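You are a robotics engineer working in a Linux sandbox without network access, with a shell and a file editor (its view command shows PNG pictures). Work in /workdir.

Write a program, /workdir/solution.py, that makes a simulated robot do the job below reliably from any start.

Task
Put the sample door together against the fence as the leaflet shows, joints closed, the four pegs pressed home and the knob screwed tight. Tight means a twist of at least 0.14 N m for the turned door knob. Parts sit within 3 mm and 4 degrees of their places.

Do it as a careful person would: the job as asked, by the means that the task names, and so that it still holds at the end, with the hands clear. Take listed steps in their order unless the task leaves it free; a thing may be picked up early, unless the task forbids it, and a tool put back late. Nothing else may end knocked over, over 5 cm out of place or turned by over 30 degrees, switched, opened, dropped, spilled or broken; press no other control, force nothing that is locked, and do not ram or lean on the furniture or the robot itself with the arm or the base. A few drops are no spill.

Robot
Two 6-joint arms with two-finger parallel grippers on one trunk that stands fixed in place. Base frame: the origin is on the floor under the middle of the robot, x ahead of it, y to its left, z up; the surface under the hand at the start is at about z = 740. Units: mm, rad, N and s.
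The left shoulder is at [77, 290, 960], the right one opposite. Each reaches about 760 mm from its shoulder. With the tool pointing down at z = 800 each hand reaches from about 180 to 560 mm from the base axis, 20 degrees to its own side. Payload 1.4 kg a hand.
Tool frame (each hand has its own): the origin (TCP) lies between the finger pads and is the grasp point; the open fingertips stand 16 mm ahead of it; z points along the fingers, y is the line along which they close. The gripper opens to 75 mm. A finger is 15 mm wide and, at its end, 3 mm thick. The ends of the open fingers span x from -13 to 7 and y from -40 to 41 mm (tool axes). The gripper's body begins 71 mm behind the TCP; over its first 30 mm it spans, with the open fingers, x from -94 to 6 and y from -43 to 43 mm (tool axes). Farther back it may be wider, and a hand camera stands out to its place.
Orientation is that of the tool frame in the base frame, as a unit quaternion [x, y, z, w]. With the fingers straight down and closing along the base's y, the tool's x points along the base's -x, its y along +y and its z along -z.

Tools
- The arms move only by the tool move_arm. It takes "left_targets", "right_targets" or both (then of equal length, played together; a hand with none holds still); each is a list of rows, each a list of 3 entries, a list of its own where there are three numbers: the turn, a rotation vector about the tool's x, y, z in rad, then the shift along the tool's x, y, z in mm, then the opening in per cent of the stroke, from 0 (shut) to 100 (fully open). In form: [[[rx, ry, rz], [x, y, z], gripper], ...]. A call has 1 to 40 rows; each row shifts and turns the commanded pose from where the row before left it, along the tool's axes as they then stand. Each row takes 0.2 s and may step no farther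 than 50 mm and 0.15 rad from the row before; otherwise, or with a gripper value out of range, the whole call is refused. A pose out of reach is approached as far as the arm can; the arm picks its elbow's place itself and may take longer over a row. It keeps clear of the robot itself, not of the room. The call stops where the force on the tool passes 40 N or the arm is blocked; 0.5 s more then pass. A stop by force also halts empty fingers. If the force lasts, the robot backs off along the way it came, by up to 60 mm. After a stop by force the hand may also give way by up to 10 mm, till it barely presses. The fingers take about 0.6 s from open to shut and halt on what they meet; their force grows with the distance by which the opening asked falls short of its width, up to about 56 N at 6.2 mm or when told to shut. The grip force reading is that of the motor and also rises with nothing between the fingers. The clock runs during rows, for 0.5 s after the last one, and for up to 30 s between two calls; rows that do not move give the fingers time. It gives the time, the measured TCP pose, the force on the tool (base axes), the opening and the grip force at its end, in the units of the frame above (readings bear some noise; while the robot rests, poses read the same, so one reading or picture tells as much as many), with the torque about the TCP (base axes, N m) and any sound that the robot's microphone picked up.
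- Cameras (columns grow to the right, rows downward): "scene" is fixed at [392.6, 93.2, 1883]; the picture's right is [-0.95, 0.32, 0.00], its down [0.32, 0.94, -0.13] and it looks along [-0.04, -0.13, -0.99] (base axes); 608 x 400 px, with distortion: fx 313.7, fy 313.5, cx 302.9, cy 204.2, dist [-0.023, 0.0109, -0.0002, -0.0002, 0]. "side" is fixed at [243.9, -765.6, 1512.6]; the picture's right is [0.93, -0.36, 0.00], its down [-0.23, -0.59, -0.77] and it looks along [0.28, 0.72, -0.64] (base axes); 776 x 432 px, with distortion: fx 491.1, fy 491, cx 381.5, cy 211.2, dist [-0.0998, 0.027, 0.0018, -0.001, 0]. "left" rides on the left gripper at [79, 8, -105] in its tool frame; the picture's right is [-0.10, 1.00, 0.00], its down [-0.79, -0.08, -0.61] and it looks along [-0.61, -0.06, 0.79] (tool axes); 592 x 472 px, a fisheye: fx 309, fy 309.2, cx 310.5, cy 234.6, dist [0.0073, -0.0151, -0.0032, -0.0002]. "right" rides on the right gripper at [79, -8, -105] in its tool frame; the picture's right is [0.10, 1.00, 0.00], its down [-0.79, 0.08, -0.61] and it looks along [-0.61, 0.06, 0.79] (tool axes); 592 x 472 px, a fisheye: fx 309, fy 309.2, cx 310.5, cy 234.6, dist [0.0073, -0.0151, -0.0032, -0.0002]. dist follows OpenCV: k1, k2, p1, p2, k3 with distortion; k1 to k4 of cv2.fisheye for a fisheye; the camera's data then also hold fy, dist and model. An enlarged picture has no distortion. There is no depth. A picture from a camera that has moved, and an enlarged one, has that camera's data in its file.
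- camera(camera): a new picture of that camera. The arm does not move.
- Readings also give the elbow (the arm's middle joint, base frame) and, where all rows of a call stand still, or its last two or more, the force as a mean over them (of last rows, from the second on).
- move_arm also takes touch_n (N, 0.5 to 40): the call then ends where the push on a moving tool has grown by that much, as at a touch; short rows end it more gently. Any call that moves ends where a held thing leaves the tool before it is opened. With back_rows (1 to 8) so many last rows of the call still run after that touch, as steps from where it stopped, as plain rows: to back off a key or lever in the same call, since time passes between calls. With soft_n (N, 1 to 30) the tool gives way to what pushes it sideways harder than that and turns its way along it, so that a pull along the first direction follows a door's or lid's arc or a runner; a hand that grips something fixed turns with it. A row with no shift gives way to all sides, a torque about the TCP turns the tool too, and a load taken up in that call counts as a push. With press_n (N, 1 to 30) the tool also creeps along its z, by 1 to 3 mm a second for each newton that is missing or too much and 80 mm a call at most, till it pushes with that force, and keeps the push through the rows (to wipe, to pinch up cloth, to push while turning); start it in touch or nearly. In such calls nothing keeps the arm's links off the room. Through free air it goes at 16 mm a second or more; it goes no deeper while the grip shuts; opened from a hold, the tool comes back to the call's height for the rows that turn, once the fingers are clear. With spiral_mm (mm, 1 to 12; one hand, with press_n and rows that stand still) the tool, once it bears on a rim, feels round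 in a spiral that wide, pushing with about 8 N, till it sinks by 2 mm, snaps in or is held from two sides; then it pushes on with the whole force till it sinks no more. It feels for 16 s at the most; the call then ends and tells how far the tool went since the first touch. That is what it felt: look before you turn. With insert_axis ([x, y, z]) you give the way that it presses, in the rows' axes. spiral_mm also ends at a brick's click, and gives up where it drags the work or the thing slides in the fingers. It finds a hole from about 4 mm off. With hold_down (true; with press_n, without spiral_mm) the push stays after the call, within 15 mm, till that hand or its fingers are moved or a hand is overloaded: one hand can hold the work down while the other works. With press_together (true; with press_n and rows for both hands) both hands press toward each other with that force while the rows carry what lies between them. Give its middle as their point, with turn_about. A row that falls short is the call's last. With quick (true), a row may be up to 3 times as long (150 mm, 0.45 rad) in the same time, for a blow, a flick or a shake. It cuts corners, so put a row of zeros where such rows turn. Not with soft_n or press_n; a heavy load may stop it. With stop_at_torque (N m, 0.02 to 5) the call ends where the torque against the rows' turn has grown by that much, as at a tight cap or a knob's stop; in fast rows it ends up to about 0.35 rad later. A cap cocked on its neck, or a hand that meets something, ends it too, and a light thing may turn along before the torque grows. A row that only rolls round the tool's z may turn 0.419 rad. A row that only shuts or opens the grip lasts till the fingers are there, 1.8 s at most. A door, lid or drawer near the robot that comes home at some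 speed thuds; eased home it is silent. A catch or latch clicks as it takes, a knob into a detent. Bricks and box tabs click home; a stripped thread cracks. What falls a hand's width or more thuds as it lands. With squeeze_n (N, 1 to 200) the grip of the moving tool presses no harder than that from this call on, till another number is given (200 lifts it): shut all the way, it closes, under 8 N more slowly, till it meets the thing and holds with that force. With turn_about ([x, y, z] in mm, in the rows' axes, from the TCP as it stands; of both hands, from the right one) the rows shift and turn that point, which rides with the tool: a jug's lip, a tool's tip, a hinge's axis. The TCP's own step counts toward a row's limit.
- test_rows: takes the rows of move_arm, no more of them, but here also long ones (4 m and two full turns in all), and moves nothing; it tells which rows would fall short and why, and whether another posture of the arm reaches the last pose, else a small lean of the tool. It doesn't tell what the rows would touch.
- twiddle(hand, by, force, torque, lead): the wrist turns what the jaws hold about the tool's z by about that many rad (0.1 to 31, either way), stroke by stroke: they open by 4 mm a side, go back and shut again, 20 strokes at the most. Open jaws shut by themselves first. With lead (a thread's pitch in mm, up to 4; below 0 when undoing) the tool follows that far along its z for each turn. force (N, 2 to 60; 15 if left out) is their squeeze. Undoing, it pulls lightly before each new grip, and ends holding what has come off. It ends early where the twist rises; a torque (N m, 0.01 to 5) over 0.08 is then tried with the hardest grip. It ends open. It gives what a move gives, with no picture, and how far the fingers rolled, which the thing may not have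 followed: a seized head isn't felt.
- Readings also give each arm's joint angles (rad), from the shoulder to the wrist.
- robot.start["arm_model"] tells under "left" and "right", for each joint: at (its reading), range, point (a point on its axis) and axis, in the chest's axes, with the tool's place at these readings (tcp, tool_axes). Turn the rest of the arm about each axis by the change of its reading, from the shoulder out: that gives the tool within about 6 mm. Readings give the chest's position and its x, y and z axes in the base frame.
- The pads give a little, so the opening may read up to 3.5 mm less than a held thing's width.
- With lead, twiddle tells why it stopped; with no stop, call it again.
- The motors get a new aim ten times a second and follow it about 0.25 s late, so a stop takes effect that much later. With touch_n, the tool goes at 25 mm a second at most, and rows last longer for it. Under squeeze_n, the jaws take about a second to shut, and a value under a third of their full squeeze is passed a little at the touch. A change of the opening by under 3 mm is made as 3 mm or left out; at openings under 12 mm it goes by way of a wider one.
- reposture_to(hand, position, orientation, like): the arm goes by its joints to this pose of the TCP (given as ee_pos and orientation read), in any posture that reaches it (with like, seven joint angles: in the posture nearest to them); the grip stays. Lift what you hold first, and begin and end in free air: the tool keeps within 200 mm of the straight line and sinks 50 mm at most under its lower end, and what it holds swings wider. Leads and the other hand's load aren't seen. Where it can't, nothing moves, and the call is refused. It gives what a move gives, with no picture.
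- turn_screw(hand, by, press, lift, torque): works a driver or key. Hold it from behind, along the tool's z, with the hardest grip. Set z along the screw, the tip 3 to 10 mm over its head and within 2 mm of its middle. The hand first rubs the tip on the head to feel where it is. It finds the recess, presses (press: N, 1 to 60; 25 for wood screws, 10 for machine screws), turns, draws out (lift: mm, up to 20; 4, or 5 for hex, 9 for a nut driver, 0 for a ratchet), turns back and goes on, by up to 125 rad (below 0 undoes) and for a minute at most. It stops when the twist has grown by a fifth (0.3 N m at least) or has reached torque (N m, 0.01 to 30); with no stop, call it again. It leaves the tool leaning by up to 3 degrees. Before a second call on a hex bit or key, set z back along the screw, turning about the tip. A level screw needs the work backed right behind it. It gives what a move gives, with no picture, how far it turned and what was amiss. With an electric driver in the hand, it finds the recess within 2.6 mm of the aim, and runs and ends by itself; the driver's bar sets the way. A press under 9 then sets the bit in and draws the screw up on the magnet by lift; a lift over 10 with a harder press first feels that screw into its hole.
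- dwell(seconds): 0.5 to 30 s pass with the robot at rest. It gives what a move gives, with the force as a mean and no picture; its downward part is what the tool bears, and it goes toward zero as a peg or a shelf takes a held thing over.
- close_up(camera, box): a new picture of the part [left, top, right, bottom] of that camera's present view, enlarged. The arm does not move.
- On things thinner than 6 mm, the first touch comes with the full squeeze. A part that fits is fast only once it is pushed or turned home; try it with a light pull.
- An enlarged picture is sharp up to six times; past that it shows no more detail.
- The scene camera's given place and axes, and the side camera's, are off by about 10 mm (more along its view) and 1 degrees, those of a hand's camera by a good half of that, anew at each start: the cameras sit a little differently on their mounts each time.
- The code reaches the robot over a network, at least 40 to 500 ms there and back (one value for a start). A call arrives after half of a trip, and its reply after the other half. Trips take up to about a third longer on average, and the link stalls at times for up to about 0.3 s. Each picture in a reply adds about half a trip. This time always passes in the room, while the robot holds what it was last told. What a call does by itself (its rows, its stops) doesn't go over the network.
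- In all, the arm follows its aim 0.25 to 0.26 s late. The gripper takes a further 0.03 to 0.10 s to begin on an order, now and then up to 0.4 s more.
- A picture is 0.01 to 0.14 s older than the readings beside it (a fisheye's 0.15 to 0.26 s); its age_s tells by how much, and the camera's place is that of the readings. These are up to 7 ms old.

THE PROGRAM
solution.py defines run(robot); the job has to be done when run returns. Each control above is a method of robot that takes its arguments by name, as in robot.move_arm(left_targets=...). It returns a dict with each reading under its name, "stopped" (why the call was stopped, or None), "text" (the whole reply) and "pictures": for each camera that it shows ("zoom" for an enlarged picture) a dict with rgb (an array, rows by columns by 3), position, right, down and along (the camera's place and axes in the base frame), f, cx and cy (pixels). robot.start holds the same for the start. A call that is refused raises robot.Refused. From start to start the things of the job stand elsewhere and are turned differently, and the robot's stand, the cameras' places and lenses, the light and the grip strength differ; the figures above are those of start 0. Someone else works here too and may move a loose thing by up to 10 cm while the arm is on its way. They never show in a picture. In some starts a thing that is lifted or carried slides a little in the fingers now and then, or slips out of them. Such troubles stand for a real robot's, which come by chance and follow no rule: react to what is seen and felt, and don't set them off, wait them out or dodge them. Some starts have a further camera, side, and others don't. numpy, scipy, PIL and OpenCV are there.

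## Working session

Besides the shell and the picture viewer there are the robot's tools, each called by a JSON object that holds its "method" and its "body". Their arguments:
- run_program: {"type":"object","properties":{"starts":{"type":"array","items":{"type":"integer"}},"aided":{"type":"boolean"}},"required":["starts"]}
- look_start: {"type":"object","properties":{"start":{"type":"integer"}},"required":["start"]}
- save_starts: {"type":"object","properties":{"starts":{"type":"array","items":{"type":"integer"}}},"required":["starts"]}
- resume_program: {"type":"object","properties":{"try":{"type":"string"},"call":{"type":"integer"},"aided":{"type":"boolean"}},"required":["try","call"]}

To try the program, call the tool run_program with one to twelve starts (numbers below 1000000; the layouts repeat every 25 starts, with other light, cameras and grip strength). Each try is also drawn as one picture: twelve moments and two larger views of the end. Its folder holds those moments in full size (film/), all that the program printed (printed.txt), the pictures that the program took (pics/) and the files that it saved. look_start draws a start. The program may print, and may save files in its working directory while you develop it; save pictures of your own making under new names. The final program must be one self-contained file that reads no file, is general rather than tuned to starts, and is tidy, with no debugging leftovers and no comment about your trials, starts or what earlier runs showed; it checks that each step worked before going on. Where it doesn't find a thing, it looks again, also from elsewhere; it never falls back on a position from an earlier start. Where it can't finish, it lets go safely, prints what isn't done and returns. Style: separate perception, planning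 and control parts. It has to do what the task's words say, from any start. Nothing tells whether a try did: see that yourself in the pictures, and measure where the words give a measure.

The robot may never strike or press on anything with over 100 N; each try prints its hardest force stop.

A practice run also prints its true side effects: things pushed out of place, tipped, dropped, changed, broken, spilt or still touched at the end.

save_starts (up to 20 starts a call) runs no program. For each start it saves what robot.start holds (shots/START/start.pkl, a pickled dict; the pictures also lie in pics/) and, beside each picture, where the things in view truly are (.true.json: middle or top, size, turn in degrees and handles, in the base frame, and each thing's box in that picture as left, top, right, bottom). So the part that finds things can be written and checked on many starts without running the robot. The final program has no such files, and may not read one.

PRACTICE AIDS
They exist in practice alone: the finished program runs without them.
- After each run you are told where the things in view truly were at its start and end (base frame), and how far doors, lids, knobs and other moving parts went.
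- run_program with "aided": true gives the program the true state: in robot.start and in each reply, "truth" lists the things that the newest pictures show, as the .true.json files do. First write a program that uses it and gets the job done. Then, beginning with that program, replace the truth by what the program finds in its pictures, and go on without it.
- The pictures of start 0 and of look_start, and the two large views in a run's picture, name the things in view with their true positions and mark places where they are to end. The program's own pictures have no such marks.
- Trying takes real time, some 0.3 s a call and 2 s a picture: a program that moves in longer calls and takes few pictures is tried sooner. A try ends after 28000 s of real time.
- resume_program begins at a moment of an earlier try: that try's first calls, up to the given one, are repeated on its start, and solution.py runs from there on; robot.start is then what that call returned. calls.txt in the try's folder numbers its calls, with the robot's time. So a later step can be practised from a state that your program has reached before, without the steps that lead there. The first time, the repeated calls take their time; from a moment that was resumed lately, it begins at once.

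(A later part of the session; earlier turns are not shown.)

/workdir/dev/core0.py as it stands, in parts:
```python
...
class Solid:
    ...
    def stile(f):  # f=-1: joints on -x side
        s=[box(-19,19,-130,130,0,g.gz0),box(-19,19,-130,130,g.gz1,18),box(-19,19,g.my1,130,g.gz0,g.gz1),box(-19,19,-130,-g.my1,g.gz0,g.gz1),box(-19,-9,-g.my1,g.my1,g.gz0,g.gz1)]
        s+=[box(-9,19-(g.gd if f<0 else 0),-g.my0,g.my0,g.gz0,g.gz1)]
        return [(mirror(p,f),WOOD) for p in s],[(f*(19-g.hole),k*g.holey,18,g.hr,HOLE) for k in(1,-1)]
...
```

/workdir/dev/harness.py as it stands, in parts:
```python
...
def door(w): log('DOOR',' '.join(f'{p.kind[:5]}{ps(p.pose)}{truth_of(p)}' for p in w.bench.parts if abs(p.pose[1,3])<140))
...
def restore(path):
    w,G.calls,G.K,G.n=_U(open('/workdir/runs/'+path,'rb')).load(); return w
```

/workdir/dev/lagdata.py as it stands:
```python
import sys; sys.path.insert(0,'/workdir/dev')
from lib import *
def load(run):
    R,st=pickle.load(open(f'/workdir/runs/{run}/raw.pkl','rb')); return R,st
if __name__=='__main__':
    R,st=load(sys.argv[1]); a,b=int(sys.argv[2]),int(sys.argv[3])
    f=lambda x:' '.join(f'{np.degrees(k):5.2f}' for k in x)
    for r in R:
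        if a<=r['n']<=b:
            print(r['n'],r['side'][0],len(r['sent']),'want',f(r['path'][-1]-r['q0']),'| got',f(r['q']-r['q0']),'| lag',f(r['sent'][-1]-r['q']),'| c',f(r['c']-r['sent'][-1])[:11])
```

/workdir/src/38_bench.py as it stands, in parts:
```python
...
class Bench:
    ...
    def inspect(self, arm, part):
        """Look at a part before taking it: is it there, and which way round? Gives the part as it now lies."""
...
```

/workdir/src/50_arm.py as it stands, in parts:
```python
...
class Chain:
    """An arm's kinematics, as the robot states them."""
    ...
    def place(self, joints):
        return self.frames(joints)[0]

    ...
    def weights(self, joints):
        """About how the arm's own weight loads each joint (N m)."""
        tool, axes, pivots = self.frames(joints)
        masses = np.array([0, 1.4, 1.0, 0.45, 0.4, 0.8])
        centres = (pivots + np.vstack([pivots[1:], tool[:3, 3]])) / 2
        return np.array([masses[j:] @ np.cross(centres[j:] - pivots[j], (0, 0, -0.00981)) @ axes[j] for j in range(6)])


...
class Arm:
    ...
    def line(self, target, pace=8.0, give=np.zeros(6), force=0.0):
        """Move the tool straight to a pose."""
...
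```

```bash
cd /workdir; grep -v "settle\|File\|~~\| line " runs/023_start3/log.txt | cut -c1-250 | head -50; echo; grep -v "settle\|File\|~~\|DOOR\| line " runs/024_start14/log.txt | cut -c1-290
```

```text
[48] look #14 r (93.5 -110.8 52.6 -0.1 33.9) sh 0.57/840 d(0.2 0.7 0.3 0.1 -0.0 0.0) n1 | peg (103.4 -110.1 15.9 -0.2 0.5) 0.66/35 T(-0.5 -1.8 -0.4 90.0 1.0)
[52] look #15 r (94.9 -109.7 54.1 0.1 34.4) sh 0.69/831 d(-1.2 0.2 -1.5 -0.1 0.2 0.1) n1 | peg (105.2 -109.0 17.8 -0.1 0.2) 0.78/49 T(0.8 -2.0 -1.3 90.0 1.0)
[58] look #16 r (95.4 -109.9 55.4 0.2 34.5) sh 0.68/829 d(0.3 -0.1 0.4 0.0 -0.1 -0.0) n1 | peg (105.2 -109.1 18.0 0.0 0.6) 0.64/53 T(1.0 -1.8 0.5 90.0 1.0)
[62] peck (97.5 -108.5 55.9 0.4 34.6) held (107.3 -107.6 18.5 0.2 0.8) F (-4.8 -2.7 -0.7) M (0.06 -0.03 -0.04) w 6.7 t 100.4
[63] look #17 r (98.1 -109.3 56.8 0.3 34.7) sh 0.70/820 d(0.6 -0.8 0.9 -0.1 -0.1 -0.1) n1 | peg (108.4 -108.5 20.1 0.1 0.6) 0.59/49 T(0.8 -1.4 -0.6 90.0 1.0)
[63] DOOR groov(111.7 0.6 -0.0 0.0 0.0)T(0.3 -1.6 0.0 0.0 0.0)
[63] touched at (5.9 0.7 0.0) (3.5 0.0 -2.1)
[65] look #18 r (93.2 -111.3 54.2 -0.2 33.8) sh 0.65/852 d(0.2 0.8 0.2 0.2 -0.0 -0.1) n1 | peg (106.2 -110.6 15.0 -0.5 0.3) 0.51/35 T(-3.2 -1.3 1.5 90.0 1.0)
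[69] look #19 r (92.6 -110.3 58.9 0.2 33.7) sh 0.60/866 d(-0.1 -0.0 -0.3 0.0 0.1 -0.0) n1 | peg (104.8 -109.3 18.5 -0.2 1.0) 0.42/55 T(-1.6 -1.5 3.0 90.0 2.0)
[74] look #20 r (93.9 -110.8 60.5 0.7 32.8) sh 0.63/872 d(-0.3 -0.6 -0.5 -0.1 0.1 -0.0) n1 | peg (106.4 -110.2 21.4 0.2 0.5) 0.39/51 T(-3.5 -1.8 1.1 91.0 2.0)
[77] peck (94.3 -110.8 53.0 0.4 33.3) held (107.1 -110.2 13.9 -0.0 0.1) F (5.5 1.9 0.0) M (-0.02 0.03 -0.02) w 6.7 t 117.1
[78] look #21 r (93.9 -110.6 52.1 0.4 33.2) sh 0.68/849 d(-0.4 0.3 -0.8 0.0 0.1 0.0) n1 | peg (106.6 -109.9 12.9 -0.1 0.3) 0.56/34 T(-2.6 -2.0 1.6 91.0 1.0)
[78] DOOR groov(110.3 0.4 -0.1 -0.3 0.0)T(-0.3 -1.4 0.1 0.0 0.0)
[78] DOOR groov(110.3 0.4 -0.1 -0.3 0.0)T(-0.3 -1.4 0.1 0.0 0.0)
[78] CHECKPOINT peg_in
[79] deeper (94.1 -110.8 48.2 0.4 33.4) held (106.9 -110.1 9.0 -0.1 0.4) F (-0.2 0.2 1.6) M (0.04 0.04 -0.01) w 6.7 t 119.9
[80] look #22 r (94.6 -111.0 49.1 0.4 33.6) sh 0.69/818 d(0.5 -0.2 1.0 -0.0 -0.1 -0.0) n1 | peg (107.2 -110.4 9.6 -0.1 0.9) 0.59/29 T(-3.0 -0.5 2.9 91.0 1.0)
[81] push 4 cmd off (-11 -5 -19) (0.1 1.9 -0.7 2.7 0.5 -0.1) (86.5 -111.5 43.7 0.8 31.4) held (97.7 -110.8 3.7 0.3 1.3) F (-4.2 -1.7 1.2) M (0.06 -0.04 -0.02) w 6.7 t 122.5
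[82] push 8 cmd off (-29 -13 -44) (0.1 3.4 1.2 3.8 0.3 -0.1) (84.2 -111.5 38.5 0.9 30.5) held (94.7 -110.8 -1.6 0.4 2.2) F (-0.9 -0.3 6.4) M (0.03 -0.04 0.01) w 6.7 t 124.3
[83] look #23 r (86.7 -111.4 40.4 0.6 30.7) sh 0.48/837 d(2.5 0.0 1.9 0.1 -0.2 -0.3) n1 | peg (97.2 -110.7 0.1 0.1 1.7) 0.32/25 T(-3.7 -0.3 3.5 91.0 4.0) LOW groov(110 0)0.34/339
[83] DOOR groov(110.1 0.3 -0.1 -0.3 0.0)T(-11.1 -1.3 0.1 0.0 0.0)
[84] push 12 cmd off (-52 -22 -68) (-0.0 5.1 2.7 5.9 -0.5 -0.4) (85.7 -111.7 37.8 0.6 30.4) held (96.0 -111.0 -2.7 0.1 2.0) F (-1.0 -0.5 9.8) M (-0.01 -0.03 0.02) w 6.7 t 127.5
[85] push 16 cmd off (-73 -30 -87) (-0.0 6.7 3.8 7.9 -0.8 -0.5) (83.9 -111.9 34.8 0.6 29.9) held (93.9 -111.3 -5.7 0.1 2.5) F (-1.2 -0.5 15.6) M (0.01 -0.18 0.00) w 6.7 t 129.3
[86] look #24 r (87.5 -111.6 38.6 0.4 30.3) sh 0.56/827 d(3.5 0.3 3.8 -0.1 -0.5 -0.2) n1 | peg (97.7 -110.9 -1.8 -0.2 2.1) 0.30/20 T(-4.4 -0.3 3.4 91.0 2.0) LOW groov(110 0)0.39/332
[86] DOOR groov(110.0 0.3 -0.1 -0.3 0.0)T(-11.0 -1.3 0.1 0.0 0.0)
[87] move_arm {} STOP: stopped in row 5 (right hand): the arm was blocked; the commanded pose is now the measured one [('t', 133.1), ('stops so far', 1)]
[87] Traceback (most recent call last):
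    try: f(hook(robot))
         ~^^^^^^^^^^^^^
    if robot.start['right_gripper_width']<15: pegs(restore('022_start3/cp_peg_over.pkl'))
    z=(arm.tool@arm.hold)[2,3]; push(arm,raised(place,z-18-1),f)
    arm.send([arm.command+(goal-arm.command)*s for s in (.33,.66,1)],2); show(arm,f'push {f} cmd off {v(gap(arm.reading,arm.commanded)[:3],0)} {v(np.degrees(arm.command-arm.joints))}')
    raise Trouble(f"the {self.side} arm stopped short: {self.reply['stopped'] or 'out of reach'}")
lib.Trouble: the right arm stopped short: stopped in row 5 (right hand): the arm was blocked; the commanded pose is now the measured one


[36] look #12 r (-117.8 -294.0 56.5 -0.0 1.9) sh 0.76/1192 d(-0.4 0.2 -0.2 -0.0 0.1 0.1) n1 | knob (-119.1 -293.7 29.5 0.2 1.1) 0.70/54 T(-0.2 -0.3 -0.5 90.0 2.0)
[39] look #13 r (-117.5 -294.7 57.4 0.8 1.0) sh 0.76/1217 d(0.4 0.0 -0.5 0.0 -0.1 -0.0) n1 | knob (-118.3 -294.4 30.4 1.0 0.4) 0.73/55 T(-0.7 -0.6 -0.4 91.0 1.0)
[40] peck (-117.8 -294.8 50.0 -0.2 0.7) held (-118.6 -294.6 23.0 0.0 0.1) F (-0.4 -0.4 0.1) M (0.01 0.01 0.01) w 30.0 t 79.2
[41] look #14 r (-117.9 -295.2 50.1 -0.2 0.7) sh 0.75/1155 d(-0.1 -0.4 0.1 -0.1 0.0 -0.0) n1 | knob (-118.8 -295.1 23.1 0.0 0.2) 0.73/55 T(-0.3 0.0 -0.1 90.0 0.0)
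[42] push 8 cmd off (2 0 -12) (0.2 1.3 0.7 -2.6 0.2 -0.1) (-117.5 -295.3 49.6 -0.2 0.6) held (-118.3 -295.1 22.6 0.0 0.1) F (-0.2 -0.2 6.3) M (-0.07 -0.06 0.01) w 30.0 t 82.1
[43] look #15 r (-117.9 -295.2 49.7 -0.2 0.6) sh 0.76/1154 d(-0.4 0.0 0.1 -0.1 0.1 -0.0) n1 | knob (-118.7 -295.1 22.7 0.1 0.1) 0.69/54 T(-0.3 0.1 0.3 90.0 0.0)
[43] CHECKPOINT knob_on
[44] move_arm (-117.6 -293.1 49.9 -20.6 0.8) held (-118.3 -292.9 22.9 -20.4 0.5) F (2.2 -2.0 9.3) M (0.32 -0.14 0.05) w 30.0 t 84.6
[45] move_arm (-117.3 -293.0 49.9 -44.6 1.0) held (-118.0 -292.7 22.9 -44.3 0.9) F (-0.2 -2.9 9.4) M (0.28 -0.15 0.06) w 30.0 t 86.1
[46] move_arm (-117.1 -293.2 49.6 -68.9 0.9) held (-117.4 -292.9 22.6 -68.7 1.2) F (2.0 -4.1 7.7) M (0.29 -0.11 0.04) w 30.0 t 87.6
[47] move_arm (-115.6 -291.2 49.5 -93.1 1.4) held (-116.0 -291.0 22.4 -92.8 1.8) F (-0.3 -2.5 7.0) M (0.27 -0.11 0.07) w 30.0 t 89.1
[50] look #16 r (-118.1 -292.9 50.7 -95.3 0.9) sh 0.74/1151 d(-2.6 -1.8 1.1 0.7 -0.3 -0.3) n3 | tongued (-118.6 -294.7 0.1 -0.0 0.0) 0.57/159 T(1.1 2.7 0.4 0.0 0.0) | knob (-118.3 -292.4 23.7 -94.9 0.8) 0.65/55 T(0.1 0.3 -0.7 -5.0 0.0)
[50] CHECKPOINT knob_turned
[51] push 0 cmd off (1 0 2) (0.2 -0.4 -0.0 -0.1 0.2 -0.1) (-117.9 -292.9 51.0 -95.3 0.9) held (-118.1 -292.4 23.9 -95.0 0.8) F (1.3 -0.7 1.3) M (-0.01 -0.04 0.03) w 30.0 t 93.9
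[52] look #17 r (-118.1 -292.8 50.7 -95.3 0.8) sh 0.75/1154 d(-0.1 0.1 -0.2 0.1 -0.0 0.0) n1 | tongued (-118.5 -294.7 0.1 -0.0 0.0) 0.58/160 T(1.0 2.7 0.4 0.0 0.0) | knob (-118.2 -292.2 23.7 -94.9 0.6) 0.64/55 T(0.1 0.2 -0.7 -5.0 0.0)
[53] push -4 cmd off (7 2 10) (0.2 -1.3 -0.7 0.4 -0.7 -0.0) (-118.1 -292.5 50.9 -95.3 0.9) held (-118.3 -291.9 23.8 -94.9 0.7) F (-1.0 -0.2 -2.0) M (-0.04 -0.03 0.06) w 30.0 t 96.7
[54] look #18 r (-117.9 -292.6 50.9 -95.3 0.8) sh 0.74/1156 d(0.2 -0.1 0.0 -0.0 -0.1 -0.0) n1 | tongued (-118.4 -294.7 0.1 -0.1 0.0) 0.50/161 T(0.9 2.7 0.4 0.0 0.0) | knob (-118.0 -292.0 23.8 -94.9 0.6) 0.68/56 T(0.9 0.0 -0.8 -5.0 0.0)
[55] push -7 cmd off (9 3 14) (0.3 -1.8 -1.0 0.7 -1.1 -0.0) (-116.9 -292.1 52.6 -95.3 0.5) held (-116.8 -291.4 25.5 -94.9 0.4) F (0.5 -0.6 -3.3) M (-0.07 -0.05 0.04) w 30.0 t 99.6
[56] look #19 r (-117.0 -291.6 52.6 -95.2 0.5) sh 0.73/1178 d(-0.1 0.4 0.0 0.1 -0.0 0.0) n1 | tongued (-117.7 -294.7 0.1 -0.1 0.0) 0.44/162 T(1.2 3.7 1.4 0.0 0.0) | knob (-116.9 -290.9 25.5 -94.8 0.3) 0.64/55 T(0.9 -0.0 -0.5 -5.0 0.0)
```

```bash
cd /workdir
cat > dev/lagfit.py <<'EOF'
import sys; sys.path.insert(0,'/workdir/dev')
from lagdata import *
D=np.degrees
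rows=[]
for run in ['021_start9','021_start14','021_start3','022_start9']:
    R,st=load(run); ch={s:Chain(st,s) for s in('left','right')}; last={}
    for r in R:
        s=r['side']; P=np.vstack([r['q0'],r['path']]); d=np.sign(P[-1]-P[-2]); want=P[-1]-P[0]
        tool=ch[s].place(r['q']); low=tool[2,3]<757+27
        contact=r['force']>0 or (r['held'] and low)
        lag=r['sent'][-1]-r['q']; res=P[-1]-r['q']; moved=(r['q']-r['q0'])*d
        w=ch[s].weights(r['q']); l=last.get(s)
        for j in range(6):
            rows.append(dict(run=run,s=s,j=j,n=r['n'],d=d[j],want=D(abs(want[j])),speed=D(abs(P[-1,j]-P[-2,j])),lag=D(lag[j]),res=D(res[j]),moved=D(moved[j]),w=w[j],contact=contact,rows=len(P)-1,q=D(r['q'][j]),
               pd=l['d'][j] if l else 0,pres=D(l['res'][j]) if l else 0,plag=D(l['lag'][j]) if l else 0,pm=D(l['moved'][j]) if l else 0,pc=l['c'] if l else True,held=bool(r['held'])))
        last[s]=dict(d=d,res=res,lag=lag,moved=moved,c=contact)
A={k:np.array([r[k] for r in rows]) for k in rows[0]}
if __name__=='__main__':
  for j in range(6):
    m=(A['j']==j)&~A['contact'].astype(bool)&(A['d']!=0)&~A['pc'].astype(bool)
    out=f'j{j+1} '
    for name,c in (('cont',A['d']==A['pd']),('rev',A['d']==-A['pd']),('idle',A['pd']==0)):
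        for lo,hi in((0,.3),(.3,1.5),(1.5,999)):
            k=m&c&(A['want']>lo)&(A['want']<=hi); x=A['res'][k]*A['d'][k]
            out+=f'| {name}{lo} n{k.sum()} {x.mean():.2f}±{x.std():.2f} ' if k.sum()>4 else ''
    k=m&(A['d']==A['pd'])&(A['pm']>.3)&(A['want']>.2)
    print(out,'\n    cont: corr res %.2f; sd(lag-plag) %.2f'%(np.corrcoef(A['res'][k],A['pres'][k])[0,1],(A['lag'][k]-A['plag'][k]).std()), 'sd res %.2f'%A['res'][k].std())
EOF
python3 dev/lagfit.py
```

```text
j1 | cont0 n52 0.02±0.12 | cont0.3 n86 0.06±0.11 | cont1.5 n42 0.03±0.16 | rev0 n46 -0.22±0.10 | rev0.3 n9 0.07±0.12 | rev1.5 n53 -0.09±0.15 | idle0 n12 -0.08±0.11  
    cont: corr res 0.00; sd(lag-plag) 0.16 sd res 0.13
j2 | cont0 n9 0.17±0.12 | cont0.3 n23 0.10±0.28 | cont1.5 n180 0.02±0.26 | rev0.3 n10 -0.10±0.23 | rev1.5 n84 -0.10±0.46 | idle1.5 n7 0.25±0.41  
    cont: corr res 0.34; sd(lag-plag) 0.33 sd res 0.27
j3 | cont0.3 n17 -0.12±0.40 | cont1.5 n133 0.05±0.33 | rev1.5 n133 -0.01±0.42 | idle1.5 n15 0.02±0.37  
    cont: corr res 0.33; sd(lag-plag) 0.35 sd res 0.34
j4 | cont0 n8 -0.09±0.42 | cont0.3 n61 -0.16±0.44 | cont1.5 n125 -0.03±0.45 | rev0 n5 -0.09±0.34 | rev0.3 n17 -0.06±0.32 | rev1.5 n100 0.05±0.39 | idle1.5 n6 -0.09±0.44  
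    cont: corr res 0.49; sd(lag-plag) 0.41 sd res 0.47
j5 | cont0 n55 -0.02±0.13 | cont0.3 n94 0.02±0.16 | cont1.5 n28 0.13±0.17 | rev0 n58 -0.09±0.12 | rev0.3 n19 0.08±0.23 | rev1.5 n55 0.01±0.17 | idle0 n5 -0.09±0.13 | idle0.3 n5 0.09±0.13  
    cont: corr res 0.35; sd(lag-plag) 0.15 sd res 0.15
j6 | cont0 n52 -0.09±0.14 | cont0.3 n79 -0.02±0.15 | cont1.5 n37 0.04±0.23 | rev0 n59 -0.10±0.13 | rev0.3 n11 0.02±0.19 | rev1.5 n59 0.09±0.17 | idle0 n8 -0.08±0.13 | idle0.3 n6 -0.03±0.14  
    cont: corr res -0.24; sd(lag-plag) 0.21 sd res 0.16
```

```bash
cd /workdir; python3 dev/lagdata.py 021_start14 131 147 | cut -c1-140; cat > /tmp/b.py <<'EOF'
import sys; sys.path.insert(0,'/workdir/dev')
from lagfit import *
for j in range(6):
  for run in ['021_start9','021_start14']:
    for s in('right',):
        m=(A['j']==j)&~A['contact'].astype(bool)&(A['d']!=0)&(A['moved']>.3)&(A['run']==run)&(A['s']==s)
        d,w,q,lag,sp=(A[k][m] for k in('d','w','q','lag','speed'))
        X=np.c_[np.ones(len(d)),w,d,d*np.abs(w),d*np.minimum(sp,2),d*np.minimum(A['moved'][m],3),q]; c=np.linalg.lstsq(X,lag,rcond=None)[0]; r=lag-X@c
        best=min(((np.std(lag-(Y:=np.c_[X,np.sin(k*np.radians(q)),np.cos(k*np.radians(q)),d*np.sin(k*np.radians(q)),d*np.cos(k*np.radians(q))])@np.linalg.lstsq(Y,lag,rcond=None)[0]),k) for k in np.arange(1,200,.5)))
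        print(j+1,run,len(d),np.round(c,2),'sd %.2f'%r.std(),'periodic %.2f k=%.1f'%best)
EOF
python3 /tmp/b.py
```

```text
133 r 10 want  0.07  8.35  1.91 -9.48 -0.08  0.03 | got  0.03  8.31  2.61 -10.22 -0.01  0.21 | lag  0.23  1.09  0.36 -0.48 -0.72  0.32 | c -
134 r 4 want -1.53  1.51 -3.11  1.11 -0.84 -1.72 | got -1.54  1.43 -3.09  1.32 -0.92 -1.71 | lag -0.46  1.14 -1.18  0.95 -0.58 -0.78 | c  0.
135 r 5 want -1.82  1.60 -2.81  0.23 -0.71 -1.48 | got -1.78  1.94 -3.32  0.63 -0.87 -1.60 | lag -0.50  0.78 -0.68  0.63 -0.46 -0.65 | c  0.
136 r 4 want -1.44  1.24 -2.31  0.26 -0.55 -1.22 | got -1.67  1.55 -2.88  0.69 -0.65 -1.32 | lag -0.25  0.77 -0.51  0.42 -0.46 -0.63 | c  0.
137 r 4 want -1.10  1.33 -2.40  0.37 -0.58 -1.15 | got -1.12  1.39 -2.84  0.67 -0.67 -1.20 | lag -0.39  1.00 -0.55  0.39 -0.44 -0.66 | c -0.
138 r 4 want -1.23  1.64 -2.68  0.63 -0.57 -1.13 | got -1.22  1.61 -2.88  0.83 -0.52 -1.15 | lag -0.42  1.12 -0.73  0.41 -0.56 -0.67 | c -0.
139 r 4 want -1.21  1.81 -3.07  0.87 -0.68 -1.09 | got -1.01  1.79 -3.32  1.18 -0.44 -1.03 | lag -0.61  1.13 -0.68  0.24 -0.76 -0.75 | c -0.
140 r 4 want -1.33  1.86 -3.20  0.89 -0.84 -1.10 | got -1.41  1.77 -3.41  0.99 -0.80 -1.32 | lag -0.37  1.24 -0.71  0.38 -0.61 -0.48 | c -0.
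141 r 4 want -0.99  2.01 -3.43  1.23 -0.62 -0.76 | got -1.04  1.91 -3.51  1.01 -0.54 -0.98 | lag -0.38  1.31 -0.83  0.67 -0.65 -0.44 | c -0.
142 r 4 want -0.97  2.12 -3.76  1.70 -0.63 -0.70 | got -0.85  1.98 -3.50  1.20 -0.49 -0.91 | lag -0.54  1.39 -1.18  0.99 -0.73 -0.40 | c -0.
143 r 4 want -1.08  2.26 -4.33  2.14 -0.67 -0.66 | got -1.19  2.11 -4.08  1.59 -0.53 -0.97 | lag -0.35  1.44 -1.22  1.13 -0.76 -0.25 | c  0.
144 r 4 want -0.82  2.39 -4.58  2.34 -0.65 -0.51 | got -0.90  2.09 -4.27  2.08 -0.80 -0.41 | lag -0.34  1.65 -1.34  0.95 -0.50 -0.59 | c -0.
145 r 4 want -0.80  2.68 -4.95  2.25 -0.34 -0.87 | got -0.90  2.70 -5.05  2.11 -0.39 -0.64 | lag -0.29  1.42 -1.01  0.87 -0.57 -0.75 | c -0.
146 r 4 want -0.73  2.55 -4.92  2.35 -0.42 -0.97 | got -0.59  2.59 -4.87  2.82 -0.47 -0.85 | lag -0.51  1.42 -1.17  0.28 -0.57 -0.68 | c -0.
147 r 1 want -0.14 -0.04 -0.05 -0.47  0.05 -0.13 | got -0.10 -0.07 -0.20 -0.11  0.01  0.16 | lag -1.02 -2.60 -1.62 -4.71  1.96 -0.83 | c -0.
1 021_start9 66 [ 0.07 -0.    0.35 -0.    0.04  0.02 -0.  ] sd 0.13 periodic 0.10 k=4.5
1 021_start14 64 [ 0.   -0.    0.33 -0.    0.07 -0.02 -0.  ] sd 0.14 periodic 0.13 k=76.5
2 021_start9 76 [-1.21  0.23  1.01  0.09 -0.15 -0.07 -0.04] sd 0.21 periodic 0.19 k=146.5
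2 021_start14 79 [-1.15  0.2   0.1   0.13  0.06  0.04 -0.03] sd 0.26 periodic 0.24 k=11.5
3 021_start9 72 [ 1.71 -0.25  0.05  0.13 -0.21  0.18 -0.01] sd 0.31 periodic 0.26 k=1.0
3 021_start14 74 [ 3.37 -0.43 -0.18  0.26  0.04 -0.11 -0.01] sd 0.31 periodic 0.27 k=3.0
4 021_start9 73 [-0.1   0.07  0.77  0.02  0.23 -0.01  0.  ] sd 0.31 periodic 0.26 k=101.5
4 021_start14 78 [ 0.61 -0.39  0.76 -0.24  0.2   0.07 -0.01] sd 0.30 periodic 0.26 k=6.5
5 021_start9 54 [-1.37  1.44  0.52  0.01  0.41  0.03  0.02] sd 0.11 periodic 0.09 k=48.5
5 021_start14 55 [-1.79  1.55  0.61 -0.41  0.44  0.    0.02] sd 0.13 periodic 0.11 k=23.0
6 021_start9 64 [ 0.04 10.99  0.85 -6.51  0.16 -0.04  0.  ] sd 0.16 periodic 0.13 k=2.5
6 021_start14 57 [  0.04 -10.46   0.37  25.99   0.26  -0.02  -0.  ] sd 0.15 periodic 0.14 k=54.0
```

```bash
cd /workdir; cat > /tmp/b.py <<'EOF'
import sys; sys.path.insert(0,'/workdir/dev')
from lagdata import *
from plot import *
D=np.degrees
import inspect; print(inspect.getsource(Fig)[:900])
P=[[] for _ in range(6)]
for run in ['021_start9','021_start14','021_start3','022_start9']:
    R,st=load(run); ch={s:Chain(st,s) for s in('left','right')}; last={}
    for r in R:
        s=r['side']; tool=ch[s].place(r['q']); contact=r['force']>0 or (r['held'] and tool[2,3]<757+27)
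        if s in last and not contact and not last[s]:
            dc=D(r['sent'][-1]-r['c0']); dq=D(r['q']-r['q0']); mono=np.all(np.diff(np.vstack([r['c0'],r['sent']]),axis=0)*np.sign(dc)>-2e-4,axis=0)
            for j in range(6):
                if mono[j]: P[j].append((dc[j],dq[j],D(r['c0']-r['q0'])[j]))
        last[s]=contact
im=np.full((640,1500,3),255,np.uint8)
for j in range(6):
    p=np.array(P[j]); F=[.45,1.8,.9,.85,.65,.7][j]; b=[.05,-.45,0,-.2,0,.05][j]
    s=np.sign(p[:,0]); z0=(p[:,2]-b)*s/F; x=(np.abs(p[:,0])+(p[:,2]-b)*s)/F; y=p[:,1]*s
    ox,oy=j%3*500+150,j//3*320+260
    cv2.line(im,(ox-140,oy),(ox+340,oy),(0,0,0)); cv2.line(im,(ox,oy+50),(ox,oy-250),(0,0,0)); cv2.line(im,(ox+120,oy),(ox+120+200,int(oy-200/120*F*200)),(0,200,0))
    cv2.putText(im,f'j{j+1}',(ox-130,oy-230),0,.6,(0,0,0))
    for a,c,z in zip(x,y,z0):
        if a<2.8 and c<1.25: cv2.circle(im,(int(ox+a*120),int(oy-c*200)),3,(255,0,0) if z<-.5 else (0,0,255) if z>.5 else (0,160,160),-1)
cv2.imwrite('/tmp/m.png',im)
EOF
python3 /tmp/b.py >/dev/null
```

```text
(no output)
```

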